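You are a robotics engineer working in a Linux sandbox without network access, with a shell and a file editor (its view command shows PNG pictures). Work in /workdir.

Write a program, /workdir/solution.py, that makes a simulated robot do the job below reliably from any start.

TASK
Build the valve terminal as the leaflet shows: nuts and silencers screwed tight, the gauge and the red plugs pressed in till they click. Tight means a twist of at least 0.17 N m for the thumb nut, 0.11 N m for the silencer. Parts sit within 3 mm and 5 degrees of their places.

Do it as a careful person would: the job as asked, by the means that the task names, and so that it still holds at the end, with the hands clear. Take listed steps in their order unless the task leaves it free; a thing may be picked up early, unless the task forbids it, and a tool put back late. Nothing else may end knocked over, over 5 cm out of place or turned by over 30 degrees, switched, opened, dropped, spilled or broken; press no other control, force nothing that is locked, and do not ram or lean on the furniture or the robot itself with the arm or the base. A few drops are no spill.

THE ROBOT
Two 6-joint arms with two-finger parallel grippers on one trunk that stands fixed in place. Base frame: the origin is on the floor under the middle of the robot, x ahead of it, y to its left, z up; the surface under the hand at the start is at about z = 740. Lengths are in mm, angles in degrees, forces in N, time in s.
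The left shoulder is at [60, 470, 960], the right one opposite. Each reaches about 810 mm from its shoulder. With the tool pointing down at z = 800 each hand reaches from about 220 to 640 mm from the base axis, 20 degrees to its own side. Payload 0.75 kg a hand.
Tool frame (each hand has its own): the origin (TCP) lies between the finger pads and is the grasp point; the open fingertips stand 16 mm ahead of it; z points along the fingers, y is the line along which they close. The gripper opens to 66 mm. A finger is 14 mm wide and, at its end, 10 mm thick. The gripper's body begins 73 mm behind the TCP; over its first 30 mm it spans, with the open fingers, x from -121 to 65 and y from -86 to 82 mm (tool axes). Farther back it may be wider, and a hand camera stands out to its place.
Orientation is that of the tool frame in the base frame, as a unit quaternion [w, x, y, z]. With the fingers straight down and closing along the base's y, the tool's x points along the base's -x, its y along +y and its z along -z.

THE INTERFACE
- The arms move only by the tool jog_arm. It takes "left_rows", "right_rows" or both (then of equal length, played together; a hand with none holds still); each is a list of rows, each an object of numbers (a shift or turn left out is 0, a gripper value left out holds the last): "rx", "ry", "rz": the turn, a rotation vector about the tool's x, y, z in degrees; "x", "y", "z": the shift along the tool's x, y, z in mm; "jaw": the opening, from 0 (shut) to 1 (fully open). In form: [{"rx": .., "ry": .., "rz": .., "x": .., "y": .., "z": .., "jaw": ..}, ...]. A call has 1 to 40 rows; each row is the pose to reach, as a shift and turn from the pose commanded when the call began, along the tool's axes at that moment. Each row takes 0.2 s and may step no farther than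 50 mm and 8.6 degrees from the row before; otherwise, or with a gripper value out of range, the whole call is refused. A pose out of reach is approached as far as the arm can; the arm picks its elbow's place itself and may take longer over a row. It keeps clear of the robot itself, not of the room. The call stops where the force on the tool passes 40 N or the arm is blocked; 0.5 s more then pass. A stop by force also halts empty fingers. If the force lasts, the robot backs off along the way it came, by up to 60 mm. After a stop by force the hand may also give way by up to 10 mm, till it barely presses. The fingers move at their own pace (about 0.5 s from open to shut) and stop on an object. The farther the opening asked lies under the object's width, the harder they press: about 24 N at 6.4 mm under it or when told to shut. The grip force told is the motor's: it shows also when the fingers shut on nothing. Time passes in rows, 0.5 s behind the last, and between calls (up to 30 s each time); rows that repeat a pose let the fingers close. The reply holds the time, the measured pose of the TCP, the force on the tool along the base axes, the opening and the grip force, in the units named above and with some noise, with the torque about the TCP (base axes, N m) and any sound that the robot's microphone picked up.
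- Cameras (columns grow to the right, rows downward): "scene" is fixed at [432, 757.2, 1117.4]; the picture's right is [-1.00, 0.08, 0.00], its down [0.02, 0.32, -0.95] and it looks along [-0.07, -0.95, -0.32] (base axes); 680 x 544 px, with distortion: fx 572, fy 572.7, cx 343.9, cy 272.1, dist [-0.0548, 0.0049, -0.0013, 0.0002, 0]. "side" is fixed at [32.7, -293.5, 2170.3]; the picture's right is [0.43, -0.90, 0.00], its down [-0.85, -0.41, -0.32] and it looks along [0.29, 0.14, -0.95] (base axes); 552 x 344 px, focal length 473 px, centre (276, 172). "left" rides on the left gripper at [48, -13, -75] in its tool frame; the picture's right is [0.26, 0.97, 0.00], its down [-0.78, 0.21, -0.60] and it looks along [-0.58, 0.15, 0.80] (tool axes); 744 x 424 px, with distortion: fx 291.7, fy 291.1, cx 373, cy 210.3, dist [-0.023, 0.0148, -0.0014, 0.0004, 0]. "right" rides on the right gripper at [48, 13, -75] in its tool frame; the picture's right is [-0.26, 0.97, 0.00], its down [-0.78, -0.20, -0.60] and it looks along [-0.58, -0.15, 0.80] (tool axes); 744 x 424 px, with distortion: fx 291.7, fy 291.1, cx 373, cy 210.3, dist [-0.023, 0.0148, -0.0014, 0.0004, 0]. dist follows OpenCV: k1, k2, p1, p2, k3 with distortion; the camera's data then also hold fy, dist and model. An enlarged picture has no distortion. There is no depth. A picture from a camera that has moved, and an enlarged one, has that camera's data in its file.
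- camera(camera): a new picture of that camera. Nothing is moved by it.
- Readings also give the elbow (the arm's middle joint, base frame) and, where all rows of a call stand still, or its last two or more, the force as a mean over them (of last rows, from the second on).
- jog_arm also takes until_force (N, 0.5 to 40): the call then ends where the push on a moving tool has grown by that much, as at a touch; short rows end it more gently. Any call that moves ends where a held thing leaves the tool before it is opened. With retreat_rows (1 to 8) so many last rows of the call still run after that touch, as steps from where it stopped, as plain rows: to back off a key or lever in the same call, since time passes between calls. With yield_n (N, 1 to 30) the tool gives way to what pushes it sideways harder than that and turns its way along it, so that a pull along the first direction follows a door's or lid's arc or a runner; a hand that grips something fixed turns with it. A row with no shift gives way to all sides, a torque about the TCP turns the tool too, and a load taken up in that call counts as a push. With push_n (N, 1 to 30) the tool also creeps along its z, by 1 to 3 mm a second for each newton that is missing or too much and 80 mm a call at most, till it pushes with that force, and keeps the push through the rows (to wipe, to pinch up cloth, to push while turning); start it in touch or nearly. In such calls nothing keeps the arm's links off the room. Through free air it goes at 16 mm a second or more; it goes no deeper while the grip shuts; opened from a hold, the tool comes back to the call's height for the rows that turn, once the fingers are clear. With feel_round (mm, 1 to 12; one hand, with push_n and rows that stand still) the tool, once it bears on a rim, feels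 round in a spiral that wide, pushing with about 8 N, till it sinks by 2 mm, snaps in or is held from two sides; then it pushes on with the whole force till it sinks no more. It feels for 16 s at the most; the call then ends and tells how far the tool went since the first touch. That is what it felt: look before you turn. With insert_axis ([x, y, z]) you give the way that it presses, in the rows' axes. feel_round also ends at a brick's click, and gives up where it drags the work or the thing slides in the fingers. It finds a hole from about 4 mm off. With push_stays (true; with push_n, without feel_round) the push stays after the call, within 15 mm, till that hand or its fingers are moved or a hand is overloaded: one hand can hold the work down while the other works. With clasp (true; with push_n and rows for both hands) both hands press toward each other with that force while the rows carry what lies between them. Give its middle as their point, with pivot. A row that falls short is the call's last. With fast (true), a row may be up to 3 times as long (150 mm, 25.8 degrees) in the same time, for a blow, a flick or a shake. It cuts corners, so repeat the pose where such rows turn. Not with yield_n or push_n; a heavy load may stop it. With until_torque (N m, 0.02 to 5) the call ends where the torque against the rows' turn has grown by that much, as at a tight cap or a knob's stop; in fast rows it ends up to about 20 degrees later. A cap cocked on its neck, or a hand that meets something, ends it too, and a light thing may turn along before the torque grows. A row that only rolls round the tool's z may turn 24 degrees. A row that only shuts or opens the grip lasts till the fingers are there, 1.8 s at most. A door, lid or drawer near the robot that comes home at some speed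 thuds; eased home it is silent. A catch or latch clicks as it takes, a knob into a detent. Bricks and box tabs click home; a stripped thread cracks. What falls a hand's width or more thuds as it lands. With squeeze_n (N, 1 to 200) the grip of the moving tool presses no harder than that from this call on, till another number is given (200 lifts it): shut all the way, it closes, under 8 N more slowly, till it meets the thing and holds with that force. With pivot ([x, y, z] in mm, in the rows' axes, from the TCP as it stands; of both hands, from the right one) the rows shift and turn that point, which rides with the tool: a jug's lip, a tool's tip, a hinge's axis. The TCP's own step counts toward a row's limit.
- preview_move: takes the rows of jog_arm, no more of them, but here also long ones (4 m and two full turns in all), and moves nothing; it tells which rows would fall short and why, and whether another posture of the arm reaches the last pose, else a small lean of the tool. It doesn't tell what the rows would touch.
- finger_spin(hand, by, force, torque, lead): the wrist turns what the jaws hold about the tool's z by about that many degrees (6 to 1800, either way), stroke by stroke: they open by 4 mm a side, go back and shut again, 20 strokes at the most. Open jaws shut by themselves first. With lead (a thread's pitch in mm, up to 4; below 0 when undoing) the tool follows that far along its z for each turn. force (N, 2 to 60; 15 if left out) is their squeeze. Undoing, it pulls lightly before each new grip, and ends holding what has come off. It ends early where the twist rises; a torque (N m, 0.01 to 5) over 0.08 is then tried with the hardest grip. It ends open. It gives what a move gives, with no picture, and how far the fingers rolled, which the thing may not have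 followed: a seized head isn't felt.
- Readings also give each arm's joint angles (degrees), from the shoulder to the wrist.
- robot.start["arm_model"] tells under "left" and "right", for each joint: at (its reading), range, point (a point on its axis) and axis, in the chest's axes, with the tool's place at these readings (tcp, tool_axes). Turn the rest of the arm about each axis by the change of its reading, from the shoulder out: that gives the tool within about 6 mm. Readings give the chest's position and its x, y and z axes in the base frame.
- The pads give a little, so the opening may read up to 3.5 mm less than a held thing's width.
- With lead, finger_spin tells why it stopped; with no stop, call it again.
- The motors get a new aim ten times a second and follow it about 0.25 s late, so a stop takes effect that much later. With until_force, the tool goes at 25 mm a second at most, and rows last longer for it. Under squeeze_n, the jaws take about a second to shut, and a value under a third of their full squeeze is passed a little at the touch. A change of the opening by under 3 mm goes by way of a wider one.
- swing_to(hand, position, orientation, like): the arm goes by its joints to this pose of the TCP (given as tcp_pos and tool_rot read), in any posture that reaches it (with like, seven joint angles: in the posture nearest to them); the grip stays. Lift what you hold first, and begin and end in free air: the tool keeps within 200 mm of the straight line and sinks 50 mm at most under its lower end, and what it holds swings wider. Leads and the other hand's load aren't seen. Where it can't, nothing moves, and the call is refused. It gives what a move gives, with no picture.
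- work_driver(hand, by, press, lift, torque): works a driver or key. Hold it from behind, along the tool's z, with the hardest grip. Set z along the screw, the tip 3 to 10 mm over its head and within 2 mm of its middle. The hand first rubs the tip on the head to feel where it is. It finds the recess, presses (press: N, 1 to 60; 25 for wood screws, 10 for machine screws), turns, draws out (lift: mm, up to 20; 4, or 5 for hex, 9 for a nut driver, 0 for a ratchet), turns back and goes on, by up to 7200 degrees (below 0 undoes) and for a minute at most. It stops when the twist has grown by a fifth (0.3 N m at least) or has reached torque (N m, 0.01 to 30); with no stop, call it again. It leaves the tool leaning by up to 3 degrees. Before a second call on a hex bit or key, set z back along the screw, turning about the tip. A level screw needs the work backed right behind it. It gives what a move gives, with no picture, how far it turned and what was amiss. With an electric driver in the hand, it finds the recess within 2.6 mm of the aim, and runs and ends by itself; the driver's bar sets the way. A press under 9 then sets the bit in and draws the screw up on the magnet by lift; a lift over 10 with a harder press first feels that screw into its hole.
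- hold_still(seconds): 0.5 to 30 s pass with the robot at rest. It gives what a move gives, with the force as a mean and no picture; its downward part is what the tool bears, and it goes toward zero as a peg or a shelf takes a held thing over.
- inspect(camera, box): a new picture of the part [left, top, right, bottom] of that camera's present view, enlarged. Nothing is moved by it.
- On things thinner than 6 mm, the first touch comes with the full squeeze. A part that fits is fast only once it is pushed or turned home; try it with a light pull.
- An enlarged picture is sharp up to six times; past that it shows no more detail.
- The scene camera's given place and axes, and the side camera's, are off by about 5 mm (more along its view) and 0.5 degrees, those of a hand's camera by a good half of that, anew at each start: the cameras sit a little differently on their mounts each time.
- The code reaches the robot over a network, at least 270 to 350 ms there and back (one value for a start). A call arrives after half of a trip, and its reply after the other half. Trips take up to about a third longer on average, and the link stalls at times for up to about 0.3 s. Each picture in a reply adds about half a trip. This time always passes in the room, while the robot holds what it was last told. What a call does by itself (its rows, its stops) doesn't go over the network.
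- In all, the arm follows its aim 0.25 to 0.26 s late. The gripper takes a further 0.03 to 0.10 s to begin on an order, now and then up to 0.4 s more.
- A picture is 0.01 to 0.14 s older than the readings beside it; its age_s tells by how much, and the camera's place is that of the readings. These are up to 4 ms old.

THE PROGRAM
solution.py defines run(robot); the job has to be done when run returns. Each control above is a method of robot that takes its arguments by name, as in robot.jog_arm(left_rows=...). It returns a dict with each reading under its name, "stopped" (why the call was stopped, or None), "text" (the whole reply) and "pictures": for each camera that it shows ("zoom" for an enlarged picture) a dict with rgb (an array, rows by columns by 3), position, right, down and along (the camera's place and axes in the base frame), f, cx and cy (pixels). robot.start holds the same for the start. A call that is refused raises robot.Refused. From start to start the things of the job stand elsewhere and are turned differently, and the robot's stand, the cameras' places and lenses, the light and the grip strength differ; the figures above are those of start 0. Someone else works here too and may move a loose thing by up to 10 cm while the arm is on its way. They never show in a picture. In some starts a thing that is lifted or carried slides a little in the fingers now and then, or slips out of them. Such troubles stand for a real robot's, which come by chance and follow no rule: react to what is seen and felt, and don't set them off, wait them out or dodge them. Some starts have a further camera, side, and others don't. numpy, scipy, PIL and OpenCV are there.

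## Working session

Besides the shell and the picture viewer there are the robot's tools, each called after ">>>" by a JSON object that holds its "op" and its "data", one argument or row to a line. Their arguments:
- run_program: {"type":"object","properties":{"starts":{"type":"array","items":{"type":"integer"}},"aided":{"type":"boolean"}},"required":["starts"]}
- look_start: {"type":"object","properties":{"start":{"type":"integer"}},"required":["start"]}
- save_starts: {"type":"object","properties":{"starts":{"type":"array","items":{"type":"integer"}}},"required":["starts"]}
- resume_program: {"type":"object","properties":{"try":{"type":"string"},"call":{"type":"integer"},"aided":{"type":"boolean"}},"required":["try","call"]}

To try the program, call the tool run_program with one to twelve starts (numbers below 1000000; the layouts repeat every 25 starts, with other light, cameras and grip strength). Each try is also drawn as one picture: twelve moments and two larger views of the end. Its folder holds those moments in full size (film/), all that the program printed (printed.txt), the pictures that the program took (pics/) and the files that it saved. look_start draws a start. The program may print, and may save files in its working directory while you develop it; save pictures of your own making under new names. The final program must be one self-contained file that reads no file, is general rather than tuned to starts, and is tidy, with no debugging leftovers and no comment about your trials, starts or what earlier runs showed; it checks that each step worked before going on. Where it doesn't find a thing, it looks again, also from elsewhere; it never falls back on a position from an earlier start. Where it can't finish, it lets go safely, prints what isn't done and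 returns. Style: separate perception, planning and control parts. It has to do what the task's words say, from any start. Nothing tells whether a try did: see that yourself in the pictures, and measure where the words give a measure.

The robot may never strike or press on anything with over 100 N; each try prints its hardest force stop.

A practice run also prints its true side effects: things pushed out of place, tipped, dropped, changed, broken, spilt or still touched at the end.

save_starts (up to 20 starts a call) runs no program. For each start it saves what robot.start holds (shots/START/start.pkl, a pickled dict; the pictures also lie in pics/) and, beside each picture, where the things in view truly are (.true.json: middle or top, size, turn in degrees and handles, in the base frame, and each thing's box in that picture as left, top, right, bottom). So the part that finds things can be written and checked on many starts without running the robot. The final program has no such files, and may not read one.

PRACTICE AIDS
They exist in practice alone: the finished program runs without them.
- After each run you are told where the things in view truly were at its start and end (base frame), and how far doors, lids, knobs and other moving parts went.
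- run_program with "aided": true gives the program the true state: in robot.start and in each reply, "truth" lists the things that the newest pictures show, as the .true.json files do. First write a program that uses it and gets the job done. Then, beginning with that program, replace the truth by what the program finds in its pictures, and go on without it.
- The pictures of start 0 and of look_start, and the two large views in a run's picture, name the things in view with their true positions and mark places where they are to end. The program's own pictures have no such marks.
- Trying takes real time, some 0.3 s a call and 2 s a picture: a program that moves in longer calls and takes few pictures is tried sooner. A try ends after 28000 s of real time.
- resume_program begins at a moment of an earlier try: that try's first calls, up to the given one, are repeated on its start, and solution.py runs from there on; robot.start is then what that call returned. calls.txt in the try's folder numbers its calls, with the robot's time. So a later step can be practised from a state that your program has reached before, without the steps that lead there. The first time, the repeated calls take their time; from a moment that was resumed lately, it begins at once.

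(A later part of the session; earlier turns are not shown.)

```bash
cd /workdir; cat src/44_world.py src/46_eye.py
```

```text
# ======================================================================================
# Perception: what is known of the table
# ======================================================================================

@dataclass(eq=False)
class Part:
    """A loose part. One that `may_have_tumbled` has to be studied from several sides before it is taken."""
    kind: Kind
    frame: np.ndarray
    may_have_tumbled: bool = False

    @property
    def middle(self):
        return apply(self.frame, self.kind.shape.middle)

    @property
    def body(self):
        return Body(self.kind.shape, self.frame)

    @property
    def outline(self):
        return apply(self.frame, skin(self.kind.shape.solids, 12))

    @property
    def is_upright(self):
        return self.frame[2, 2] > 0.9


class World:
    """The station, the leaflet and the loose parts.

    `seated` tells for each step whose part is in place how far above its seat it stands. `turned_home` holds the
    steps whose parts have been screwed down, and `fast` those whose parts have clicked in or been found tight.
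    `failed_picks` are the poses in which a hand has not got hold of a part, and `mirages` are parts that a close look
    has not found where they seemed to be."""

    def __init__(self, calibration):
        self.calibration = calibration
        self.leaflet = None
        self.loose = []
        self.seated = {}
        self.turned_home = set()
        self.fast = set()
        self.failed_picks = []
        self.mirages = []

    @property
    def station(self):
        return self.calibration.station

    def fixtures(self, without=None):
        return ([Body(shape, self.station) for shape in (MANIFOLD, BENCH) if shape is not without]
                + [Body(step.kind.shape, self.station @ raised(step.seat, height))
                   for step, height in self.seated.items() if step is not without])

    def bodies(self, without=None):
        """All that is known, save one shape, seated step or loose part."""
        return (self.fixtures(without) + ([] if self.leaflet is None else [Body(LEAFLET, self.leaflet)])
                + [part.body for part in self.loose if part is not without])

    def wanted(self, kind):
        """How many parts of this kind should still lie about."""
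        return sum(step.kind is kind and step not in self.seated for step in STEPS)

    def loose_of(self, kind):
        return [part for part in self.loose if part.kind is kind]

    def astray(self, step):
        """The loose parts of the step's kind that lie on its seat, though not as they should."""
        seat = apply(self.station @ step.seat, step.kind.shape.middle)
        return [part for part in self.loose_of(step.kind) if np.linalg.norm((part.middle - seat)[:2]) < 13]

    def expect_seated(self, step):
        """Takes the step's part to be in place till a look tells otherwise."""
        self.loose = [part for part in self.loose if part not in self.astray(step)]
        self.seated.setdefault(step, step.start_height)

    def see_height(self, step, height):
        """A picture is less exact than a count of turns, so it overrules only one that is clearly wrong."""
        if step.thread and abs(height - self.seated[step]) > 2.5:
            self.seated[step] = float(np.clip(height - 0.5, 0, step.start_height))

    def unseat(self, step, offset):
        """The step's part is not in place: it lies at that pose in the seat's frame, or (None) somewhere else."""
        del self.seated[step]
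        self.turned_home.discard(step)
        self.fast.discard(step)
        if offset is not None:
            self.loose.append(Part(step.kind, self.station @ step.seat @ offset, may_have_tumbled=True))

    def is_done(self, step):
        return step in self.seated and (step.fixing == "set" or step in self.fast)

    def neighbours(self, part):
        """The loose parts that lie near enough to this one to be in a hand's way, the nearest first."""
        gaps = {other: np.linalg.norm(other.outline[:, None] - part.outline, axis=2).min()
                for other in self.loose if other is not part}
        return sorted((other for other in gaps if gaps[other] < 100), key=gaps.get)

    def lacking(self, part):
        """The world as it would be without that loose part."""
        world = copy.copy(self)
        world.loose = [other for other in self.loose if other is not part]
        return world

    def levels_under(self, eye, ray):
        """The heights of the level faces on which a thing may rest that is seen along the ray."""
        levels = []
        for solid in MANIFOLD.solids[:2] + BENCH.solids[1::-1]:
            level = apply(self.station, solid.top[0])[2]
            point = apply(inverse(self.station), eye + ray * (level + 12 - eye[2]) / ray[2])[:2]
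            inside = min(np.min(point - solid.top[0, :2]), np.min(solid.top[2, :2] - point))
            levels += [level] * bool(inside > -3)
            if inside > 15:
                break
        return levels

    def take_stock(self, views):
        """Finds the leaflet, keeps the loose parts that still show where they were and finds the others anew."""
        has_looked_before = bool(self.loose or self.seated)
        found = find_leaflet(views, self.station)
        self.leaflet = self.leaflet if found is None else found
        if self.leaflet is not None:
            for view in views:
                view.add(Body(LEAFLET, self.leaflet), colours_known=False)
        self.loose = [part for part in self.loose if still_shows(views, part.kind.shape, part.frame)]
        for view, part in itertools.product(views, self.loose):
            view.add(part.body)
        for kind in KINDS:
            mirages = [part.middle for part in self.mirages if part.kind is kind]
            frames = find_parts(views, kind, self.wanted(kind) - len(self.loose_of(kind)), self.levels_under, mirages)
            self.loose += [Part(kind, frame, may_have_tumbled=has_looked_before) for frame in frames]


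# ======================================================================================
# Perception: what a hand's camera shows
# ======================================================================================

@dataclass
class Shot:
    """Pictures taken from one place, the wide one first, with the camera's pose and the fingers that show in them."""
    pictures: list
    camera: np.ndarray
    fingers: Body

    def view(self, bodies):
        """The wide picture, in which to look for what these bodies don't explain."""
        view = View(self.pictures[0], self.camera)
        for body in [self.fingers] + bodies:
            view.add(body, colours_known=body is not self.fingers and body.shape is not LEAFLET)
        return view

    def _in_view(self, bodies):
        """The bodies and the fingers in the camera's frame."""
        return [Body(body.shape, inverse(self.camera) @ body.frame) for body in bodies + [self.fingers]]

    def fit(self, shape, guess, prior, others, slack, pictures=None):
        """Fits a shape; `guess` and `others` are given in the base frame, the fit in the camera's."""
        back = inverse(self.camera)
        fit = fit_shape(pictures or self.pictures, shape, back @ guess, prior, self._in_view(others), back[:3, 2], slack)
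        note_fit(self, shape, back @ guess, fit, self._in_view(others))
        return fit

    def fit_part(self, kind, guess, doubt, others, slack, axes=np.eye(3)):
        """Fits a part from a guess with that doubt along these axes; returns its pose and the share of edges that show.

        The bar's ends are looked for all along it, and the gauge's turn is read off its dial."""
        into_part = np.kron(np.eye(2), guess[:3, :3].T @ axes)
        fit_from = functools.partial(self.fit, kind.shape, prior=into_part @ spread(*doubt) @ into_part.T, others=others,
                                     slack=max(slack, 2 * doubt[0]), pictures=self.pictures[::-1])
        fit = fit_from(guess)
        slide = bar_slide(self.pictures[0], fit.frame, self._in_view(others)) if kind is BAR else 0
        if abs(slide) > 3:
            note("slide", slide)
            slid = fit_from(self.camera @ fit.frame @ pose(slide * Y))
            fit = slid if slid.support > fit.support + 0.03 else fit
        shows_dial = kind is GAUGE and fit.frame[:3, 2] @ unit(fit.frame[:3, 3]) < -0.3
        frame = fit.frame @ yawed(dial_turn(self.pictures[-1], fit.frame) if shows_dial else 0)
        return self.camera @ frame, fit.support * (fit.samples >= 40)

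    def find_part(self, kind, guess, doubts, others, slack, axes=np.eye(3), enough=0.72):
        """Fits a part with more and more doubt till enough of it shows; the least doubt is favoured.

        Returns the best pose and its merit, or None and nought."""
        best, best_merit = None, 0.0
        for index, doubt in enumerate(doubts):
            frame, support = self.fit_part(kind, guess, doubt, others, slack, axes)
            if (merit := support - 0.12 * bool(index)) > max(best_merit, 0.45):
                best, best_merit = frame, merit
            if best_merit > enough:
                break
        return best, best_merit


def studied_pose(shots, part, others):
    """How the part lies, by its colours and its edges in shots from several sides; None when it doesn't show there.

    A pose in which it would hover over all other things counts for less."""
    kind, terrain, best, best_merit = part.kind, Terrain(others), None, 0.7
    for match in PoseSearch([shot.view(others) for shot in shots], kind, part.frame).matches():
        frame = match.frame
        if kind is BAR and frame[2, 2] < 0:
            frame = frame @ pose(2 * BAR.shape.middle, about(Y, 180))
        fits = [shot.fit_part(kind, frame, (2, 2, 2, 3, 3, 3), others, 4) for shot in shots]
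        hovering = np.median([terrain.gap(apply(frame, kind.shape.corners), Terrain.TIGHT) for frame, _ in fits])
        merit = np.mean([support for _, support in fits]) + 0.5 * match.quality - 0.025 * max(hovering - 2, 0)
        note("studied", kind.name, angle_between(frame[:3, 2], Z), match.score, match.quality, [round(float(s), 2) for _, s in fits], merit)
        if match.quality > 0.1 and merit > best_merit:
            best, best_merit = max(fits, key=lambda fit: fit[1])[0], merit
    return best


class Eye:
    """What the camera on one hand tells of the station, of a loose part and of the part in the hand."""

    CONVINCING = 0.8

    def __init__(self, robot, arm, world):
        self.robot, self.arm, self.world = robot, arm, world
        self.hand, self.calibration = arm.hand, world.calibration
        self.mat_colour = np.array(MAT)
        self.shot = None

    def shoot(self, focus=None, margin=14.0):
        """Takes a picture, and an enlarged one of what it shows of the body in focus."""
        wide, arm = Picture(self.robot.camera(camera=self.hand)["pictures"][self.hand]), self.arm
        arm.joints = self.calibration.joints_of_picture(self.hand, wide, arm.joints)
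        if wide.mat_colour() is not None:
            self.mat_colour = wide.mat_colour()
        camera, pictures = self.calibration.camera(self.hand, arm.joints), [wide]
        if focus is not None:
            shape = focus.shape
            around = shape.middle + (shape.corners - shape.middle) * (1 + margin / shape.radius)
            pixels = wide.project(apply(inverse(camera) @ focus.frame, around))
            pictures += self._enlarged(wide.size, pixels[wide.shows(pixels, -40)])
        for picture in pictures:
            picture.balance(self.mat_colour)
        self.shot = Shot(pictures, camera, Body(Shape(finger_solids(arm.opening)), arm.tool))
        return self.shot

    def _enlarged(self, whole, pixels):
        """A picture of what lies round these pixels, unless they fill most of the whole."""
        share = np.max(np.ptp(pixels, axis=0) / whole) if len(pixels) else 1.0
        if share > 0.85:
            return []
        size = whole * max(share, 1 / 6)
        corner = np.clip((pixels.min(0) + pixels.max(0) - size) / 2, 0, whole - size)
        box = np.r_[corner, corner + size].round().astype(int).tolist()
        return [Picture(self.robot.inspect(camera=self.hand, box=box)["pictures"]["zoom"])]

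    def station(self, held=()):
        """The station's pose as the last shot shows it, or None. Each sighting improves the calibration."""
        shot = self.shot
        if self.calibration.knows(self.hand):
            seen, prior = self.calibration.expect(self.hand, self.arm.joints)
        else:
            seen, prior = find_port_grid(shot.pictures[0], shot.camera), spread(4, 4, 8, 5, 8, 2)
            if seen is None:
                return None
        for slack in (2 * np.sqrt(prior[0, 0] + prior[1, 1]), 3):
            shift = shot.camera @ seen @ inverse(self.world.station)
            others = [Body(body.shape, shift @ body.frame) for body in self.world.fixtures(without=MANIFOLD)]
            fit = shot.fit(MANIFOLD, shot.camera @ seen, prior, others + list(held), slack)
            seen = fit.frame
            if slack < 4 and fit.support > 0.72:
                self.calibration.learn(self.hand, self.arm.joints, fit)
                shot.camera, shot.fingers.frame = self.calibration.camera(self.hand, self.arm.joints), self.arm.tool
                return shot.camera @ fit.frame
        return None

    def loose_part(self, part):
        """Where a loose part lies, from near by, and whether that is convincing; None when it is not there."""
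        shot = self.shoot(part.body)
        frame, merit = shot.find_part(part.kind, part.frame, ((5, 5, 1.5, 0.4, 0.4, 5), (6, 6, 2.5, 4, 4, 8)),
                                      self.world.bodies(without=part), 10, enough=self.CONVINCING)
        note_truth("loose", part.kind, frame, self)
        return frame, merit > self.CONVINCING

    def shoot_load(self, load):
        self.shoot(load, margin=18)

    def station_past(self, load):
        """The station's pose in a new shot of the held part, or else the pose that is known."""
        in_tool = inverse(self.arm.tool) @ load.frame
        self.shoot_load(load)
        station = self.station([Body(load.shape, self.arm.tool @ in_tool)])
        return self.world.station if station is None else station

    def held_part(self, kind, guess):
        """Where the last shot shows the part in the hand; None when it doesn't."""
        tool = self.arm.tool
        doubts = ((1.5, 0.7, 0.7 if kind.is_round else 1.5, 0.7, 2, 2), (5, 1.5, 5, 2, 10, 6))
        frame, _ = self.shot.find_part(kind, guess, doubts, self.world.bodies(), 3, tool[:3, :3])
        if frame is not None and kind in (NUT, PLUG):
            # The fingers hide its sides, so the picture gives its direction but not its distance.
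            middle, expected = (apply(place, kind.shape.middle) for place in (frame, guess))
            ray = middle - self.shot.camera[:3, 3]
            frame = moved(frame, ray * ((expected - middle) @ tool[:3, 2]) / (ray @ tool[:3, 2]))
        note_truth("held", kind, frame, self)
        return frame

    def seated_part(self, step):
        """The pose of the step's part in the frame of its seat; None when it isn't near where it should be."""
        place = raised(step.seat, self.world.seated[step])
        shot = self.shoot(Body(step.kind.shape, self.world.station @ place))
        station = self.station()
        station = self.world.station if station is None else station
        frame, _ = shot.find_part(step.kind, station @ place, ((0.4, 0.4, 2, 1.5, 1.5, 1.5), (4, 4, 6, 8, 8, 8)),
                                  self.world.bodies(without=step), 3)
        note_truth("seat", step.kind, frame, self)
        return None if frame is None else inverse(station @ step.seat) @ frame
```

```bash
cd /workdir; cat src/10_geometry.py; cat src/25_robot.py
```

```text
import contextlib
import copy
import functools
import itertools
from dataclasses import dataclass

import cv2
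import numpy as np
from scipy.ndimage import maximum_filter1d, uniform_filter1d
from scipy.optimize import nnls
from scipy.spatial.transform import Rotation


# ======================================================================================
# Geometry: poses are 4 x 4 matrices; lengths in mm, angles in degrees
# ======================================================================================

X, Y, Z = np.eye(3)


def turn(vector):
    """Rotation matrix of a rotation vector in degrees."""
    return cv2.Rodrigues(np.radians(np.asarray(vector, float)))[0]


def turn_vector(rotation):
    return np.degrees(Rotation.from_matrix(rotation).as_rotvec())


def about(axis, angles):
    """Rotation matrices about a unit axis, one for each angle."""
    angles = np.radians(angles)[..., None, None]
    return (np.cos(angles) * np.eye(3) + np.sin(angles) * np.cross(np.eye(3), axis)
            + (1 - np.cos(angles)) * np.outer(axis, axis))


def pose(position=(0, 0, 0), rotation=np.eye(3)):
    result = np.zeros(np.broadcast_shapes(np.shape(position)[:-1], rotation.shape[:-2]) + (4, 4))
    result[..., :3, :3], result[..., :3, 3], result[..., 3, 3] = rotation, position, 1
    return result


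def turned(axis, angles):
    return pose(rotation=about(axis, angles))


def yawed(angles):
    return turned(Z, angles)


def inverse(frame):
    back = frame[:3, :3].T
    return pose(-back @ frame[:3, 3], back)


def apply(frames, points):
    """Points given in a frame, or in each of a stack of frames, as seen from outside."""
    if frames.ndim == 2:
        return np.asarray(points, float) @ frames[:3, :3].T + frames[:3, 3]
    points = np.atleast_2d(points)
    return np.swapaxes(frames[:, :3] @ np.r_[points.T, np.ones((1, len(points)))], 1, 2)


def moved(frame, shift):
    return pose(shift) @ frame


def raised(frame, height):
    return moved(frame, np.multiply.outer(height, Z))


def twist_pose(twist):
    """Pose of six numbers: a shift and a rotation vector."""
    return pose(twist[:3], turn(twist[3:]))


def pose_twist(frame):
    return np.r_[frame[:3, 3], turn_vector(frame[:3, :3])]


def adjoint(frame):
    """Turns a small twist in `frame` into the same motion in the frame that it is given in."""
    result = np.kron(np.eye(2), frame[:3, :3])
    result[:3, 3:] = np.radians(np.cross(frame[:3, 3], frame[:3, :3].T).T)
    return result


def spread(*deviations):
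    return np.diag(np.square(deviations))


def unit(vector):
    return vector / np.maximum(np.linalg.norm(vector, axis=-1, keepdims=True), 1e-9)


def angle_between(a, b):
    return float(np.degrees(np.arccos(np.clip(unit(a) @ unit(b), -1, 1))))


def turns_from(frame, frames):
    """By how much each of the frames is turned from that one."""
    return np.degrees(np.arccos(np.clip((np.einsum("nij,ij->n", frames[:, :3, :3], frame[:3, :3]) - 1) / 2, -1, 1)))


def heading(vector):
    return float(np.degrees(np.arctan2(vector[1], vector[0])))


def wrap(angle):
    return (angle + 180.0) % 360.0 - 180.0


def turn_between(a, b):
    """The smallest turn that brings direction a onto direction b, as a rotation matrix."""
    axis = np.cross(a, b)
    return turn(angle_between(a, b) * (unit(axis) if np.linalg.norm(axis) > 1e-9 else Y))


def grid(*lines):
    """All combinations of the values, one to a row."""
    return np.stack(np.meshgrid(*lines, indexing="ij"), -1).reshape(-1, len(lines)).astype(float)


def span(reach, step):
    return np.arange(-round(reach / step), round(reach / step) + 1) * step


def spiral(count):
    """Directions that are spread evenly all round."""
    heights = 1 - (2 * np.arange(count) + 1) / count
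    return (about(Z, 137.508 * np.arange(count)) @ about(Y, np.degrees(np.arccos(heights))))[:, :, 2]


@dataclass
class Solid:
    """A convex piece between two parallel polygons whose corners run anticlockwise about z."""
    bottom: np.ndarray
    top: np.ndarray
    colour: tuple
    painted: bool = False


def rectangle(x, y, z):
    return np.array([[x[0], y[0], z], [x[1], y[0], z], [x[1], y[1], z], [x[0], y[1], z]], float)


def circle(radius, z, at=(0, 0), corners=24):
    angles = np.arange(corners) * 2 * np.pi / corners
    radius = radius * 2 / (1 + np.cos(np.pi / corners))
    return np.c_[at[0] + radius * np.cos(angles), at[1] + radius * np.sin(angles), np.full(corners, z)]


def block(x, y, z, colour):
    return Solid(rectangle(x, y, z[0]), rectangle(x, y, z[1]), colour)


def rod(radius, z, colour, at=(0, 0), top_radius=None, corners=24):
    return Solid(circle(radius, z[0], at, corners), circle(top_radius or radius, z[1], at, corners), colour)


def paint(outline, colour):
    """A flat mark, such as a gasket or the mouth of a hole, on a level face."""
    return Solid(outline - 0.02 * Z, outline + 0.05 * Z, colour, painted=True)


class Shape:
    """A union of convex solids that casts rays and lists its visible edges."""

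    def __init__(self, solids):
        self.solids = solids
        most = max(len(solid.top) for solid in solids) + 2
        planes, ends, sides, owners = [], [], [], []
        for index, solid in enumerate(solids):
            low, high = solid.bottom, solid.top
            count = len(low)
            this, after = np.arange(count), (np.arange(count) + 1) % count
            normals = np.r_[unit(np.cross(low[after] - low, high - low)), [-Z, Z]]
            faces = np.c_[normals, -np.sum(normals * np.r_[low, low[:1], high[:1]], axis=1)]
            planes.append(faces[np.minimum(np.arange(most), count + 1)])
            lid = np.full(count, count + 1)
            groups = [(high, high[after], lid if solid.painted else this, lid)]
            if not solid.painted:
                groups += [(low, low[after], this, lid - 1), (low[after], high[after], this, after)]
            for start, end, first, second in groups:
                ends.append(np.stack([start, end], 1))
                sides.append(np.stack([faces[first], faces[second]], 1))
                owners.append(np.full(count, index))
        self.planes = np.array(planes)
        self.edge_ends, self.edge_sides, self.edge_owner = map(np.concatenate, (ends, sides, owners))
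        bend = np.sum(self.edge_sides[:, 0, :3] * self.edge_sides[:, 1, :3], axis=1)
        self.edge_sharp = (bend < 0.5) | (bend > 0.99999)
        corners = [np.r_[solid.bottom, solid.top] for solid in solids]
        self.corners = np.concatenate(corners)
        self.centres = np.array([points.mean(0) for points in corners])
        self.radii = np.array([np.linalg.norm(points - points.mean(0), axis=1).max() for points in corners])
        self.colours = np.array([solid.colour for solid in solids], float)
        self.middle = (self.corners.min(0) + self.corners.max(0)) / 2
        self.radius = float(np.linalg.norm(self.corners - self.middle, axis=1).max())

    def lowest(self, frames):
        """The height of its lowest point when it has that pose, or each of these."""
        return (frames[..., 2, :3] @ self.corners.T).min(-1) + frames[..., 2, 3]

    def cast(self, origin, rays):
        """For each ray: the multiple of it at which it first hits, the solid hit and the normal there."""
        depth = np.full(len(rays), np.inf)
        solid = np.full(len(rays), -1)
        normal = np.zeros((len(rays), 3))
        towards = self.centres - origin
        ahead = unit(rays) @ towards.T
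        ray, piece = np.nonzero((np.sum(towards ** 2, 1) - ahead ** 2 < self.radii ** 2) & (ahead > -self.radii))
        if len(ray) == 0:
            return depth, solid, normal
        height = (self.planes[..., :3] @ origin + self.planes[..., 3])[piece]
        slope = np.einsum("nfk,nk->nf", self.planes[piece, :, :3], rays[ray])
        slope[slope == 0] = 1e-12
        crossing = -height / slope
        entries = np.where(slope < 0, crossing, -np.inf)
        face = entries.argmax(1)
        enter = entries[np.arange(len(face)), face]
        hit = np.nonzero((enter < np.where(slope > 0, crossing, np.inf).min(1)) & (enter > 0))[0]
        hit = hit[np.argsort(-enter[hit])]
        depth[ray[hit]] = enter[hit]
        solid[ray[hit]] = piece[hit]
        normal[ray[hit]] = self.planes[piece[hit], face[hit], :3]
        return depth, solid, normal

    def facing_edges(self, eye):
        """Indices of the outline and of the sharp edges that face the eye."""
        facing = self.edge_sides[..., :3] @ eye + self.edge_sides[..., 3] > 0
        return np.nonzero((facing[:, 0] != facing[:, 1]) | (facing.all(1) & self.edge_sharp))[0]


def skin(solids, step):
    """The solids' corners and points all over their faces, about `step` apart."""
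    def between(first, last):
        return np.linspace(first, last, int(np.linalg.norm(last - first, axis=-1).max() * 2 / step) + 2).reshape(-1, 3)

    points = [np.r_[solid.bottom, solid.top] for solid in solids if len(solid.top) == 4]
    corners = sum(map(len, points))
    for solid in solids:
        count = int(np.linalg.norm(solid.bottom - np.roll(solid.bottom, 1, axis=0), axis=1).max() * 2 / step) + 2
        bottom, top = (np.linspace(ring, np.roll(ring, 1, axis=0), count).reshape(-1, 3)
                       for ring in (solid.bottom, solid.top))
        points += [between(bottom, top), between(bottom, bottom.mean(0)), between(top, top.mean(0))]
    points = np.concatenate(points)
    return points[np.union1d(np.arange(corners), np.unique(np.round(points / step), axis=0, return_index=True)[1])]


def lattice(box, step):
    """Points in rows and columns over a block's sides and top, at most `step` apart."""
    low, high = box.bottom[0], box.top[2]
    points = grid(*(np.linspace(first, last, int((last - first) / step) + 2) for first, last in zip(low, high)))
    return points[np.isclose(points[:, :2], low[:2]).any(1) | np.isclose(points, high).any(1)]


@dataclass
class Body:
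    shape: Shape
    frame: np.ndarray


# ======================================================================================
# The robot: the shape of a hand in the tool's frame, and the kinematics of an arm
# ======================================================================================

HANDS = ("left", "right")
FULL_OPENING = 66.0
FINGERTIP = 16.6
UPPER_ARM = (59.55, 300.0)
FOREARM = 300.0
WRIST_TO_TCP = 199.6

DECK = Shape([block((0, 170), (-700, 700), (TABLE_TOP, 835), BLACK)])
HOUSING = [block((-35, 35), (-84, 82), (-105, -73), BLACK), block((35, 65), (-28, 28), (-102, -72), BLACK),
           block((-121, -35), (-30, 30), (-145, -86), BLACK)]
WRIST = block((-42, 42), (-42, 42), (-240, -105), BLACK)
FINGER_ENDS = [block((-7, 7), y, (-6, FINGERTIP - 0.1), BLACK) for y in ((-10, -0.1), (0.1, 10))]


def finger_solids(opening):
    """Both fingers, from their tips back to the housing."""
    sections = [(FINGERTIP, 5.2, 5.2, 0.4, 2.3), (-24, 17.4, 14.5, 3.5, 19), (-34, 25, 19, 5, 25), (-70, 31, 28, 7, 28)]
    solids = []
    for side in (np.eye(4), yawed(180)):
        rings = [apply(side, np.c_[[-wide, wide, narrow, -narrow], opening / 2 + np.repeat([inner, outer], 2), [z] * 4])
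                 for z, wide, narrow, inner, outer in sections]
        solids += [Solid(back, front, BLACK) for front, back in itertools.pairwise(rings)]
    return solids


def hand_pose(position, yaw=0.0, tilt=0.0):
    """The tool pointing down with its camera toward the robot, then tilted to point ahead, then turned about z."""
    return pose(position, about(Z, yaw) @ about(Y, 180.0 - tilt))


class Linkage:
    """The nominal arm. Joints: waist, shoulder, elbow, forearm roll, wrist pitch, wrist roll."""

    def __init__(self, hand, start):
        model = start["arm_model"][hand]
        self.shoulder = np.array(model["point"][1]) + np.round(start["chest position"])
        self.sense = np.array([1, 1, 1, 1, 1, 1]) if hand == "right" else np.array([-1, 1, 1, -1, 1, -1])

    def _places(self, joints):
        q = joints * self.sense
        upper = about(Z, q[0]) @ about(Y, q[1])
        elbow = self.shoulder + upper @ [UPPER_ARM[0], 0, UPPER_ARM[1]]
        fore = upper @ about(Y, q[2]) @ about(Z, q[3])
        wrist = elbow + FOREARM * fore[:, 2]
        tool = fore @ about(Y, q[4]) @ about(Z, q[5])
        return pose(elbow, upper), pose(wrist, fore), pose(wrist + WRIST_TO_TCP * tool[:, 2], tool)

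    def forward(self, joints):
        return self._places(joints)[2]

    @staticmethod
    def reach(joints):
        """How far out from the shoulder the wrist is."""
        shoulder, elbow = np.radians(joints[1:3])
        return UPPER_ARM[0] * np.cos(shoulder) + UPPER_ARM[1] * np.sin(shoulder) + FOREARM * np.sin(shoulder + elbow)

    def twists(self, joints):
        """How one degree of each joint moves the tool: six columns of twists in the base frame."""
        elbow, wrist, tool = (frame[:3].T for frame in self._places(joints))
        axes = np.array([Z, elbow[1], elbow[1], wrist[2], wrist[1], tool[2]]) * self.sense[:, None]
        places = np.array([self.shoulder, self.shoulder, elbow[3], wrist[3], wrist[3], wrist[3]])
        return np.c_[np.radians(np.cross(places, axes)), axes].T

    def backward(self, tools, near=None):
        """Joint angles for poses of the tool, elbow up and wrist bent down; the arm stretches for those too far."""
        x, y, z = np.moveaxis(tools[..., :3, 3] - WRIST_TO_TCP * tools[..., :3, 2] - self.shoulder, -1, 0)
        upper, offset = np.hypot(*UPPER_ARM), np.arctan2(*UPPER_ARM)
        bend = np.arccos(np.clip((x * x + y * y + z * z - upper ** 2 - FOREARM ** 2) / (2 * upper * FOREARM), -1, 1))
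        lean = np.arctan2(np.hypot(x, y), z) - np.arctan2(FOREARM * np.sin(bend), upper + FOREARM * np.cos(bend))
        arm = np.degrees([np.arctan2(y, x), lean - offset, bend + offset])
        rest = about(Y, -arm[1] - arm[2]) @ about(Z, -arm[0]) @ tools[..., :3, :3]
        wrist = np.degrees([np.arctan2(rest[..., 1, 2], rest[..., 0, 2]), np.arccos(np.clip(rest[..., 2, 2], -1, 1)),
                            np.arctan2(rest[..., 2, 1], -rest[..., 2, 0])])
        joints = np.moveaxis(np.concatenate([arm, wrist]), 0, -1) * self.sense
        return joints if near is None else near + wrap(joints - near)
```

```bash
cd /workdir; cat src/60_arm.py src/70_skills.py
```

```text
# ======================================================================================
# Control: one arm, whose joints rest short of their aim by their friction
# ======================================================================================

class Trouble(Exception):
    """Something did not go as planned."""


def quaternion(rotation):
    x, y, z, w = Rotation.from_matrix(rotation).as_quat()
    return [float(w), float(x), float(y), float(z)]


class Arm:
    """`aim` is what the joints were last told, `joints` what they read, and `tool` is where the hand truly is.

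    `way` is the direction in which each joint last moved, and `heard` gathers the sounds picked up."""

    RUN_UP = np.array([0.4, 0.7, 0.8, 0.8, 0.8, 0.8])
    STIFFNESS = np.array([1.5, 4.6, 4.0, 0.25, 0.65, 0.25])
    MOST_SHOULDER = 69.8
    LIGHT_PUSH = 1.5
    REFUSED = "refused"
    CENTRE = np.zeros(3)

    def __init__(self, robot, hand, calibration):
        self.robot, self.hand, self.calibration = robot, hand, calibration
        self.linkage = calibration.linkages[hand]
        self.heard = ""
        self.free_twists = [0.07] * 3
        self._read(robot.start)
        self.aim = self.joints
        self.way = np.ones(6)

    def _read(self, reply):
        coarse = np.delete(reply[self.hand + "_joint angles"], 2)
        fine = self.linkage.backward(read_pose(reply, self.hand), coarse)
        self.joints = coarse if np.abs(fine - coarse).max() > 1 else fine
        self.opening = reply[self.hand + "_gripper_width"]
        self.is_squeezing = reply[self.hand + "_finger_force"] > 5
        self.torque = np.array(reply[self.hand + "_wrist_torque"])
        self.heard += str(reply.get("heard") or "")

    @property
    def tool(self):
        return self.calibration.tool(self.hand, self.joints)

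    def joints_for(self, tools):
        return self.calibration.joints_for(self.hand, tools)

    @property
    def roll(self):
        """The wrist's reading, counted in the way that tightens a screw."""
        return self.joints[5] * self.linkage.sense[5]

    def roll_for(self, tool):
        return self.joints_for(tool)[5] * self.linkage.sense[5]

    @property
    def twist(self):
        """The torque against tightening, the wrist's own friction included."""
        return -self.torque @ self.tool[:3, 2]

    @property
    def friction(self):
        """The twist that shows when the wrist rolls against nothing."""
        return float(np.clip(np.median(self.free_twists), 0.04, 0.15))

    @property
    def has_clicked(self):
        """Whether a part has been heard to snap in, and not to pop out since."""
        return self.heard.rfind("snap") > self.heard.rfind("pop")

    def _lag(self, way, joints):
        """How far beyond their aim joints rest that have been rising (way 1) or falling (-1), or on average (0)."""
        reach = self.linkage.reach(joints)
        rising = np.array([-0.15, 0.002 * (reach - 330), -0.08, -0.22, -0.15, -0.2])
        falling = np.array([0.17, 0.0055 * reach, 0.8, 0.18, 0.28, 0.2])
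        return (rising * (1 + way) + falling * (1 - way)) / 2

    def _within_range(self, aim):
        return np.clip(aim, [-170, -100, 16, -170, 5, -172], [170, self.MOST_SHOULDER, 172, 170, 124, 172])

    def jog(self, rows, **options):
        """Returns why the move was stopped or refused, if it was."""
        try:
            reply = self.robot.jog_arm(**{self.hand + "_rows": rows}, **options)
        except self.robot.Refused:
            return self.REFUSED
        self._read(reply)
        return reply["stopped"]

    def _settle(self, stopped, aim):
        """Takes note of the aim with which a move ended; one that was stopped or fell short is a trouble."""
        self.aim = aim
        if stopped or np.abs(self.joints - aim).max() > 8:
            self.aim = self.joints
            self._swing_to(self.resting_aim(self.joints))
            raise Trouble(f"the {self.hand} arm did not get where it should ({stopped or 'it fell short'})")

    def _swing_to(self, aim):
        """Returns why the move was stopped or refused, if it was."""
        tool = self.linkage.forward(aim)
        try:
            reply = self.robot.swing_to(hand=self.hand, position=tool[:3, 3].tolist(),
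                                        orientation=quaternion(tool[:3, :3]), like=np.insert(aim, 2, 0).tolist())
        except self.robot.Refused:
            return self.REFUSED
        self._read(reply)
        self.aim = self.joints if reply["stopped"] else aim
        return reply["stopped"]

    def play(self, aims, opening=None):
        """Sends joint aims as rows, with more rows between those that lie far apart."""
        steps, last = [], self.aim
        for aim in map(self._within_range, aims):
            tools = [self.linkage.forward(joints) for joints in np.linspace(last, aim, 5)]
            change = 4 * np.max([np.abs(pose_twist(inverse(a) @ b)) for a, b in itertools.pairwise(tools)], axis=0)
            count = int(max(np.linalg.norm(change[:3]) / 44, np.linalg.norm(change[3:]) / 7.7,
                            np.abs(aim - last).max() / 8)) + 1
            steps += list(np.linspace(last, aim, count + 1)[1:])
            last = aim
        for first in range(0, len(steps), 40):
            back = inverse(self.linkage.forward(self.aim))
            rows = [dict(zip(("x", "y", "z", "rx", "ry", "rz"), pose_twist(back @ self.linkage.forward(aim)).tolist()))
                    for aim in steps[first:first + 40]]
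            if opening is not None:
                rows[0]["jaw"] = float(np.clip(opening / FULL_OPENING, 0, 1))
            self._settle(self.jog(rows), steps[first:first + 40][-1])

    def swing(self, aim):
        """Aims at these joint angles by the robot's own means, which is more exact than rows and makes the aim known."""
        aim = self._within_range(aim)
        stopped = self._swing_to(aim)
        if stopped == self.REFUSED:
            self.play([aim] * 2)
        else:
            self._settle(stopped, aim)

    def follow(self, path, opening=None):
        """Follows joint angles, each joint's aim leading it by its lag."""
        aims, turning_point = [], self.joints
        for joints in path:
            self.way = np.where((joints - turning_point) * self.way < -0.15, -self.way, self.way)
            turning_point = np.where((joints - turning_point) * self.way > 0, joints, turning_point)
            aims.append(joints - self._lag(self.way, joints))
        self.play(aims + aims[-1:], opening)

    def go_straight(self, tool, step=9.0):
        begin = self.tool
        change = pose_twist(inverse(begin) @ tool)
        count = int(max(np.linalg.norm(change[:3]) / step, np.linalg.norm(change[3:]) / 5)) + 1
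        self.follow([self.joints_for(begin @ twist_pose(change * share)) for share in np.linspace(0, 1, count + 1)[1:]])

    def travel(self, tools, goal, opening=None):
        """Goes straight up to the first pose, along them all and straight down to the goal."""
        if tools[0, 2, 3] > self.tool[2, 3] + 4:
            self.go_straight(tools[0])
        self.follow(self.joints_for(tools[1:]), opening)
        if tools[-1, 2, 3] > goal[2, 3] + 2:
            self.go_straight(goal)

    def _jacobian(self, tip):
        """How one degree of each joint shifts the tip (a point in the tool's frame) and turns the tool."""
        twists = self.linkage.twists(self.joints + self.calibration.offsets(self.hand))
        return adjoint(pose(-apply(self.tool, tip))) @ twists

    def arrive(self, tool, tip=CENTRE):
        """Comes to the pose with a short run-up that leaves all joints ready to go on downward.

        Waist and forearm are left ready for opposite sides, so that `steer` can go either way."""
        goal = self.joints_for(tool)
        way = np.where(self.joints_for(raised(tool, -10)) - goal < -0.05, -1.0, 1.0)
        shifts = self._jacobian(tip)[:3]
        way[:3] = -way[3] * np.sign(shifts[:, 0] @ shifts[:, 3]), 1, 1
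        self.swing(goal - way * self.RUN_UP - self._lag(-way, goal))
        self.swing(goal - self._lag(way, goal))
        self.way = way
        note("arrive", self.miss(tool, tip), self.joints - goal, self.joints - self.aim)

    def miss(self, tool, tip=CENTRE):
        """The shift of the tip and the turn that would bring the hand to the pose, in the base frame."""
        now = self.tool
        return np.r_[apply(tool, tip) - apply(now, tip), turn_vector(tool[:3, :3] @ now[:3, :3].T)]

    def height_over(self, tool, tip=CENTRE):
        return -self.miss(tool, tip)[2]

    def aside_of(self, tool, tip=CENTRE):
        return np.hypot(*self.miss(tool, tip)[:2])

    def steer(self, tool, tip, lever):
        """Steps toward a near pose without turning any joint back. An error of yaw counts as at `lever` mm."""
        weights = np.array([1, 1, 0.4, 0.5, 0.5, np.radians(max(lever, 15))])
        steps = nnls(weights[:, None] * self._jacobian(tip) * self.way, weights * self.miss(tool, tip))[0]
        self.swing(self.aim + steps * self.way)
        note("steer", self.miss(tool, tip))

    def descend(self, tool, tip=CENTRE, lever=20.0, to=0.0, give=3.0):
        """Steers down till the tip is `to` mm above its place in that pose, or till something holds it back by `give`
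        mm. Returns the height that is left."""
        height, held_back = self.height_over(tool, tip), 0.0
        for _ in range(20):
            if height < to + 0.5 or held_back > give:
                break
            wanted = max(to, height - np.clip(0.55 * (height - to), 2.2, 12))
            self.steer(raised(tool, wanted), tip, lever)
            step, height = height - wanted, self.height_over(tool, tip)
            held_back = np.clip(held_back + height - wanted, -4, np.inf if height - wanted > 0.5 * step else 0)
        return height

    def resting_aim(self, joints):
        """The aim at which the arm stays at these joint angles and presses on nothing."""
        return joints - self._lag(0, joints)

    def relax(self):
        self.swing(self.resting_aim(self.joints))

    def lean(self):
        """Gets the arm ready to sink, pressing down lightly and to no side."""
        aim = self.joints - self._lag(np.eye(6)[1], self.joints)
        self.swing(aim - np.degrees(self._jacobian(self.CENTRE)[2]) / 1000 * self.LIGHT_PUSH / self.STIFFNESS)

    def grip(self, opening):
        self.play([self.aim] * 2, opening)

    def swivel(self, axis, angle):
        """Turns the hand about the z axis of that frame, keeping whatever push it has."""
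        tools = axis @ yawed(np.linspace(0, angle, int(abs(angle) / 7) + 2)) @ inverse(axis) @ self.tool
        self.play(self.joints_for(tools) + self.aim - self.joints)

    def _rolled_aim(self, by):
        return self.aim + np.eye(6)[5] * by * self.linkage.sense[5]

    def spin(self, by, pace, until_torque=None):
        """Rolls the hand by `pace` degrees a row; returns whether the torque stopped it."""
        rows = [{"rz": float(angle)} for angle in np.linspace(0, by, int(abs(by) / pace) + 2)[1:]]
        stopped = self.jog(rows, **({"until_torque": until_torque} if until_torque else {}))
        resisted = "torque grew" in str(stopped)
        if resisted:
            self._swing_to(self.resting_aim(self.joints))
        else:
            self._settle(stopped, self._rolled_aim(by))
            if by > 0:
                self.free_twists.append(self.twist)
        return resisted

    def wrench(self, by):
        """Rolls the hand a little further, and returns the twist that it then puts on what it holds."""
        self.swing(self._rolled_aim(by))
        return self.twist - self.friction

    def feel_in(self, force):
        """Lets the robot feel round for a hole, push the part in and stay on it; returns whether it felt it go in."""
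        downward = -self.linkage.forward(self.joints)[2, :3]
        stopped = self.jog([{}] * 3, push_n=force, feel_round=4, insert_axis=downward.tolist())
        self.aim = self.joints
        self.lean()
        return "sank" in str(stopped)


# ======================================================================================
# Control: what one hand does with its camera's help
# ======================================================================================

class Hand:
    """`part` is what the hand carries, by `grasp`; meanwhile it is not among the world's loose parts."""

    PARKING = {"left": hand_pose((330, 420, 1030)), "right": hand_pose((330, -480, 1030))}
    SEAT_VIEWS = ((200, 45, 22), (200, 10, 15), (210, 80, 10))
    STUDY_VIEWS = ((90, 22), (30, 25), (-30, 22), (30, -10), (-40, -10), (100, -10), (30, 5), (150, 15), (-80, 10))
    OFFSETS = ((0, 0), (0, 0), (0.9, 0), (-0.9, 0), (0, 0.9), (0, -0.9))
    BAR_OFFSETS = ((0, 0), (0, 0), (0, 2), (0, -2), (0, 4), (0, -4), (0.9, 1), (-0.9, -1), (-0.9, 3), (0.9, -3))
    PUSHES = (12.0, 20.0)
    FIRST_STROKE = 150.0
    LEAST_REACH = 170.0

    def __init__(self, robot, name, world):
        self.name, self.world = name, world
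        self.arm = Arm(robot, name, world.calibration)
        self.eye = Eye(robot, self.arm, world)
        self.part, self.grasp = None, None

    @property
    def load(self):
        return Body(self.part.kind.shape, self.arm.tool @ inverse(self.grasp.tool))

    @property
    def tip(self):
        """The held part's foot in the tool's frame."""
        return inverse(self.grasp.tool)[:3, 3]

    @property
    def lever(self):
        return 0.0 if self.part.kind.is_round else self.part.kind.shape.radius * 0.7

    def _outline(self, opening):
        points = [finger_points(opening), HOUSING_POINTS]
        if self.part is not None:
            points.append(apply(inverse(self.grasp.tool), skin(self.part.kind.shape.solids, 10)))
        return np.concatenate(points)

    def _can_reach(self, tool):
        joints = self.arm.joints_for(tool)
        return np.isfinite(strain(joints, tool)) and self.arm.linkage.reach(joints) > self.LEAST_REACH

    def move_to(self, tool, opening=None, stay_clear=False):
        """Goes to the pose over all that is known, or to a clear pose straight above it."""
        arm, offsets = self.arm, self.world.calibration.offsets(self.name)
        terrain = Terrain(self.world.bodies())
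        points = self._outline(max(arm.opening, opening or 0))
        if stay_clear:
            tool = raised(tool, max(terrain.lift(apply(tool, points)), 0))
        arm.travel(route(terrain, arm.linkage, arm.joints + offsets, arm.joints_for(tool) + offsets, points),
                   tool, opening)

    def rise(self):
        self.move_to(raised(self.arm.tool, 30), stay_clear=True)

    def park(self):
        if np.linalg.norm(self.arm.miss(self.PARKING[self.name])[:3]) > 60:
            self.move_to(self.PARKING[self.name])

    def look_at(self, part, pick):
        """Where the part lies (or None) and whether that is convincing, as seen on the way to that pick."""
        self.move_to(pick.tool @ pose((0, 0, -60)), FULL_OPENING, stay_clear=True)
        return self.eye.loose_part(part)

    def study(self, part):
        """Where and how the part lies, as seen from several sides."""
        world, shots = self.world, []
        tools = [view_pose(world.calibration, self.name, part.middle, 145 + part.kind.shape.radius, *view)
                 for view in self.STUDY_VIEWS]
        for tool in [tool for tool in tools if self._can_reach(tool)][:4]:
            self.move_to(tool, FULL_OPENING, stay_clear=True)
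            shots.append(self.eye.shoot(part.body, margin=25))
        frame = studied_pose(shots, part, world.bodies(without=part)) if shots else None
        note_truth("study", part.kind, frame, self.eye)
        if frame is None:
            world.loose.remove(part)
            world.mirages.append(part)
            raise Trouble(f"the {part.kind.name} is not where it was")
        part.may_have_tumbled = False
        return frame

    def reach(self, tool, opening):
        """Brings the open fingers to that pose from above."""
        above = 6 - Terrain(self.world.bodies()).gap(apply(tool, self._outline(opening)), Terrain.WIDE)
        self.move_to(raised(tool, above), opening)
        self.lower(tool, above)

    def lower(self, tool, above):
        """Lowers the open fingers to the pose from so far above it, and once more if they come to rest amiss."""
        arm = self.arm
        for _ in range(3):
            arm.arrive(raised(tool, above))
            if arm.descend(tool, give=6) > 4:
                raise Trouble(f"the {self.name} fingers met something on their way down")
            arm.relax()
            note("lowered", arm.miss(tool))
            if abs(arm.height_over(tool)) < 2.5 and arm.aside_of(tool) < 3:
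                return

    def pick_up(self, part, pick):
        """Shuts the fingers on the part, lifts it and sees how it is held."""
        arm, tool = self.arm, pick.tool
        self.world.failed_picks.append(tool)
        part.may_have_tumbled = True
        self.reach(tool, pick.opening)
        miss = inverse(tool) @ arm.tool
        arm.grip(0)
        note("gripped", arm.opening, pick.grasp.width, pose_twist(miss))
        if not -4.5 < arm.opening - pick.grasp.width < (9 if pick.is_askew else 2.5):
            arm.grip(pick.opening)
            raise Trouble(f"the fingers did not shut on the {part.kind.name} as they should")
        self.world.failed_picks.pop()
        self.world.loose.remove(part)
        self.part, self.grasp = part, Grasp(pick.grasp.tool @ pose(miss[:3, 3] * [1, 0, 1]), pick.grasp.width)
        self.rise()
        self.eye.shoot_load(self.load)
        self._confirm_grasp()

    def _renew_grasp(self):
        """Takes the grasp from the last pictures; returns whether they show the part in the fingers."""
        frame = self.eye.held_part(self.part.kind, self.load.frame) if self.arm.opening > self.grasp.width - 5 else None
        if frame is not None:
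            note("held", pose_twist(inverse(self.grasp.tool) @ inverse(frame) @ self.arm.tool))
            self.grasp = Grasp(inverse(frame) @ self.arm.tool, self.grasp.width)
        return frame is not None

    def _confirm_grasp(self):
        if not self._renew_grasp():
            raise Trouble(f"the {self.part.kind.name} does not show in the fingers")

    def let_go(self, room, relax=True):
        """Takes the load off what the fingers hold, opens them by that much and rises clear."""
        if relax:
            self.arm.relax()
        self.arm.grip(self.arm.opening + 1 + room)
        self.rise()

    def set_down(self, frame):
        """Lowers the held part onto a free spot till it touches; from higher up when it can't be seen well."""
        self.move_to(frame @ self.grasp.tool, stay_clear=True)
        self.eye.shoot_load(self.load)
        doubt = 5 if self._renew_grasp() else 15
        tool = frame @ self.grasp.tool
        self.move_to(raised(tool, 2 * doubt + 4))
        self.arm.arrive(raised(tool, 2 * doubt), self.tip)
        self.arm.descend(tool, self.tip, self.lever, to=-doubt, give=1.5)
        note("set down", self.arm.height_over(tool, self.tip))
        self.part.frame, self.part.may_have_tumbled = self.load.frame, doubt > 5
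        self.world.loose.append(self.part)
        self.part = None
        self.let_go(Plan.PICK_ROOM)

    def get_free(self):
        """Puts aside what the hand carries, and leaves it open and clear of all."""
        if self.part is not None and self.arm.opening > 4:
            self.rise()
            plan = Plan(self.world, self.part, None)
            frame, _ = plan.place(self.name, self.grasp)
            self.set_down(plan.anywhere(self.name, self.grasp) if frame is None else frame)
        self.part = None
        if self.arm.is_squeezing:
            self.let_go(Plan.SEAT_ROOM)

    def install(self, step, seat):
        """Brings the held part into that pose in the station, or onto its thread there, and lets go."""
        enter = {"set": self._set, "press": self._press, "screw": self._start_thread}[step.fixing]
        can_turn = step.thread is not None and self.grasp.is_upright
        if can_turn:
            strokes = Strokes.plan(self.world, self.name, step)
            roll = self.arm.roll_for(self.world.station @ seat @ self.grasp.tool)
            seat = seat @ yawed(roll - max(min(roll, strokes.last - self.FIRST_STROKE), strokes.first))
        for offset in self.BAR_OFFSETS if step is BAR_STEP else self.OFFSETS:
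            if enter(step, self._line_up(step, moved(seat, (*offset, 0)))):
                break
        else:
            raise Trouble(f"the {step.kind.name} does not go in")
        axis, self.part = self.load.frame, None
        self.world.seated[step] = step.start_height
        if can_turn:
            angle = min(strokes.last - self.arm.roll, self.FIRST_STROKE)
            self.arm.lean()
            self.arm.swivel(pose(axis[:3, 3]), -angle)
            self.world.seated[step] -= step.thread.pitch * angle / 360
            note("first stroke", angle, strokes.first, strokes.last, self.arm.twist)
        self.let_go(Plan.SEAT_ROOM, relax=step.fixing != "press")
        if step.fixing == "press" and self.arm.has_clicked:
            self.world.fast.add(step)

    def _line_up(self, step, seat):
        """Brings the part close over the way into its seat; returns the hand's pose at which it would be home."""
        arm = self.arm
        self.move_to(raised(self.world.station @ seat @ self.grasp.tool, step.entry), stay_clear=True)
        station = self.eye.station_past(self.load)
        self._confirm_grasp()
        tool = station @ seat @ self.grasp.tool
        arm.arrive(raised(tool, arm.height_over(tool, self.tip) - 4), self.tip)
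        arm.descend(tool, self.tip, self.lever, to=step.entry + 7)
        return self.eye.station_past(self.load) @ seat @ self.grasp.tool

    def _set(self, step, tool):
        """Lowers the part onto its pins or studs and lets them guide it home; returns whether it went all the way."""
        arm = self.arm
        height = arm.descend(tool, self.tip, self.lever, to=step.entry - 4, give=3)
        note("set", height, arm.miss(tool, self.tip))
        if height > step.entry - 2.5:
            return False
        tool = moved(tool, -arm.miss(tool, self.tip)[:3] * [1, 1, 0])
        for give in (4, 12):
            height = arm.descend(tool, self.tip, self.lever, to=-2, give=give)
            note("set on", height, arm.miss(tool, self.tip))
            if height < 2.5:
                return True
        return False

    def _press(self, step, tool):
        """Presses the part into its port; returns whether it clicked."""
        self.arm.heard = ""
        self.arm.descend(tool, self.tip, self.lever, to=step.entry - 3, give=1.5)
        note("press", self.arm.miss(tool, self.tip))
        for force in self.PUSHES:
            if not self.arm.has_clicked:
                self.arm.feel_in(force)
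                note("pressed", force, self.arm.miss(tool, self.tip), self.arm.heard)
        return self.arm.has_clicked

    def _start_thread(self, step, tool):
        """Lowers the part till it bears on its thread; returns whether it got there."""
        length = step.thread.length
        height = self.arm.descend(tool, self.tip, self.lever, to=length - 1, give=2)
        note("thread", height, self.arm.miss(tool, self.tip))
        highest = length + 0.4 * (step.entry - length)
        if height > highest and self.arm.feel_in(self.PUSHES[0]):
            highest = length + 3.5
        note("felt", highest, self.arm.miss(tool, self.tip))
        return self.arm.height_over(tool, self.tip) < highest and self.arm.aside_of(tool, self.tip) < 5

    def check_seat(self, step):
        """Looks at the step's seat, from elsewhere too if need be, and notes in the world what is there."""
        world, sightings = self.world, []
        world.expect_seated(step)
        for view in self.SEAT_VIEWS:
            target = apply(world.station @ step.seat, (0, 0, 20))
            self.move_to(view_pose(world.calibration, self.name, target, *view), FULL_OPENING, stay_clear=True)
            offset = self.eye.seated_part(step)
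            note("check", step, world.seated[step], None if offset is None else pose_twist(offset))
            if offset is not None and step.sits_right(offset) and (step.fixing != "press" or step in world.fast):
                world.see_height(step, offset[2, 3])
                return
            sightings += [] if offset is None else [offset]
        if step not in world.fast or len(sightings) > 1:
            world.unseat(step, sightings[-1] if sightings else None)


# ======================================================================================
# Control: screwing
# ======================================================================================

class Screwing:
    """Turns a part that sits on its thread, stroke by stroke, and counts the turns to know its height."""

    RESISTANCE = 0.1
    SNUG, TO_SPARE = 0.12, 0.08
    WAITING_HEIGHT, EASED_HEIGHT = 0.7, 0.33

    def __init__(self, hand, step):
        self.hand, self.arm, self.world, self.step = hand, hand.arm, hand.world, step
        self.strokes = Strokes.plan(self.world, hand.name, step)
        self.height = self.world.seated[step]
        self.per_mm = 360 / step.thread.pitch
        self.has_hold = False

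    @contextlib.contextmanager
    def _counting(self):
        begin = self.arm.roll
        try:
            yield
        finally:
            self.height -= (self.arm.roll - begin) / self.per_mm
            self.world.seated[self.step] = max(self.height, 0.0)

    def _take_hold(self, roll):
        """Shuts the fingers on the part anew, with the wrist at that roll."""
        arm, strokes = self.arm, self.strokes
        tool = raised(strokes.tool, self.world.seated[self.step]) @ yawed(roll)
        if self.has_hold:
            arm.relax()
            arm.grip(strokes.opening)
            arm.swing(arm.resting_aim(arm.joints_for(tool)))
            note("back", arm.miss(tool), arm.twist)
            if not -1.5 < arm.height_over(tool) < 2.5 or arm.aside_of(tool) > 2.5:
                self.hand.lower(tool, 9)
        else:
            self.hand.reach(tool, strokes.opening)
        arm.grip(0)
        note("hold", arm.miss(tool), arm.opening)
        self.has_hold = True
        if not -4 < arm.opening - self.step.kind.pinches[0].width < 2:
            raise Trouble(f"the fingers did not shut on {self.step} as they should")
        if self.height > self.step.thread.length - 1:
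            arm.lean()

    def _make_room(self, angle):
        """Takes a new hold unless the present one can be turned onward by that angle."""
        if not self.has_hold or self.strokes.last - self.arm.roll < angle:
            self._take_hold(self.strokes.first)

    def _turn_down(self, to):
        """Turns the part down to that height, slowly near its seat; returns whether it resisted before."""
        while (self.height - to) * self.per_mm > 10:
            self._make_room(20)
            free = (self.height - 0.5) * self.per_mm
            most, pace = (free, 22) if free > 30 else (225, 6)
            angle = min(most, (self.height - to) * self.per_mm, self.strokes.last - self.arm.roll)
            with self._counting():
                resisted = self.arm.spin(angle, pace, self.RESISTANCE)
            note("spin", angle, pace, resisted, self.height, self.arm.twist, self.arm.miss(raised(self.strokes.tool, self.height))[:3], self.arm.opening)
            if resisted:
                return True
        return False

    def _wrench(self, twist):
        """Turns on in small steps till the part has twice held that twist; returns the twists that it held."""
        self._make_room(42)
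        twists = np.zeros(0)
        with self._counting():
            while len(twists) < 7 and np.sum(twists > twist) < 2:
                twists = np.r_[twists, self.arm.wrench(6)]
        note("wrench", twists, self.arm.friction, self.height, self.arm.miss(raised(self.strokes.tool, self.height))[:3], self.arm.opening, self.arm.heard)
        self.arm.relax()
        return twists

    def _drive(self, to, twist, to_spare=0.0):
        """Turns the part down to that height or till it holds that twist; returns whether it held it."""
        slips = 0
        while slips < 3 and self._turn_down(to):
            twists = self._wrench(twist + to_spare)
            if np.sum(twists > twist + to_spare / (1 + slips)) >= 2:
                return True
            slips += np.median(twists) > 0.5 * twist
        return False

    def _ease(self, to):
        """Turns the part back up to that height."""
        while (angle := (to - self.height) * self.per_mm) > 10:
            if not self.has_hold or self.arm.roll - self.strokes.first < 20:
                self._take_hold(min(self.strokes.first + angle + 5, self.strokes.last))
            with self._counting():
                self.arm.spin(max(-angle, self.strokes.first - self.arm.roll), 12)
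            note("eased", self.height)

    def tighten(self):
        """Turns the part home; returns whether it then held the twist that counts as tight."""
        is_tight = self._drive(-2.0, self.step.thread.twist, self.TO_SPARE)
        self.world.seated[self.step] = 0.0
        return is_tight

    def run_near(self):
        """Turns the part down till it stands a little above its seat."""
        self._drive(self.WAITING_HEIGHT, self.SNUG)

    def run_home_and_ease(self):
        """Turns the part home and a little way back."""
        self._drive(-2.0, self.SNUG)
        self._ease(self.height + self.EASED_HEIGHT + np.clip(-self.height, 0, 0.3))

    def loosen(self):
        self._ease(self.height + self.step.thread.pitch)
```

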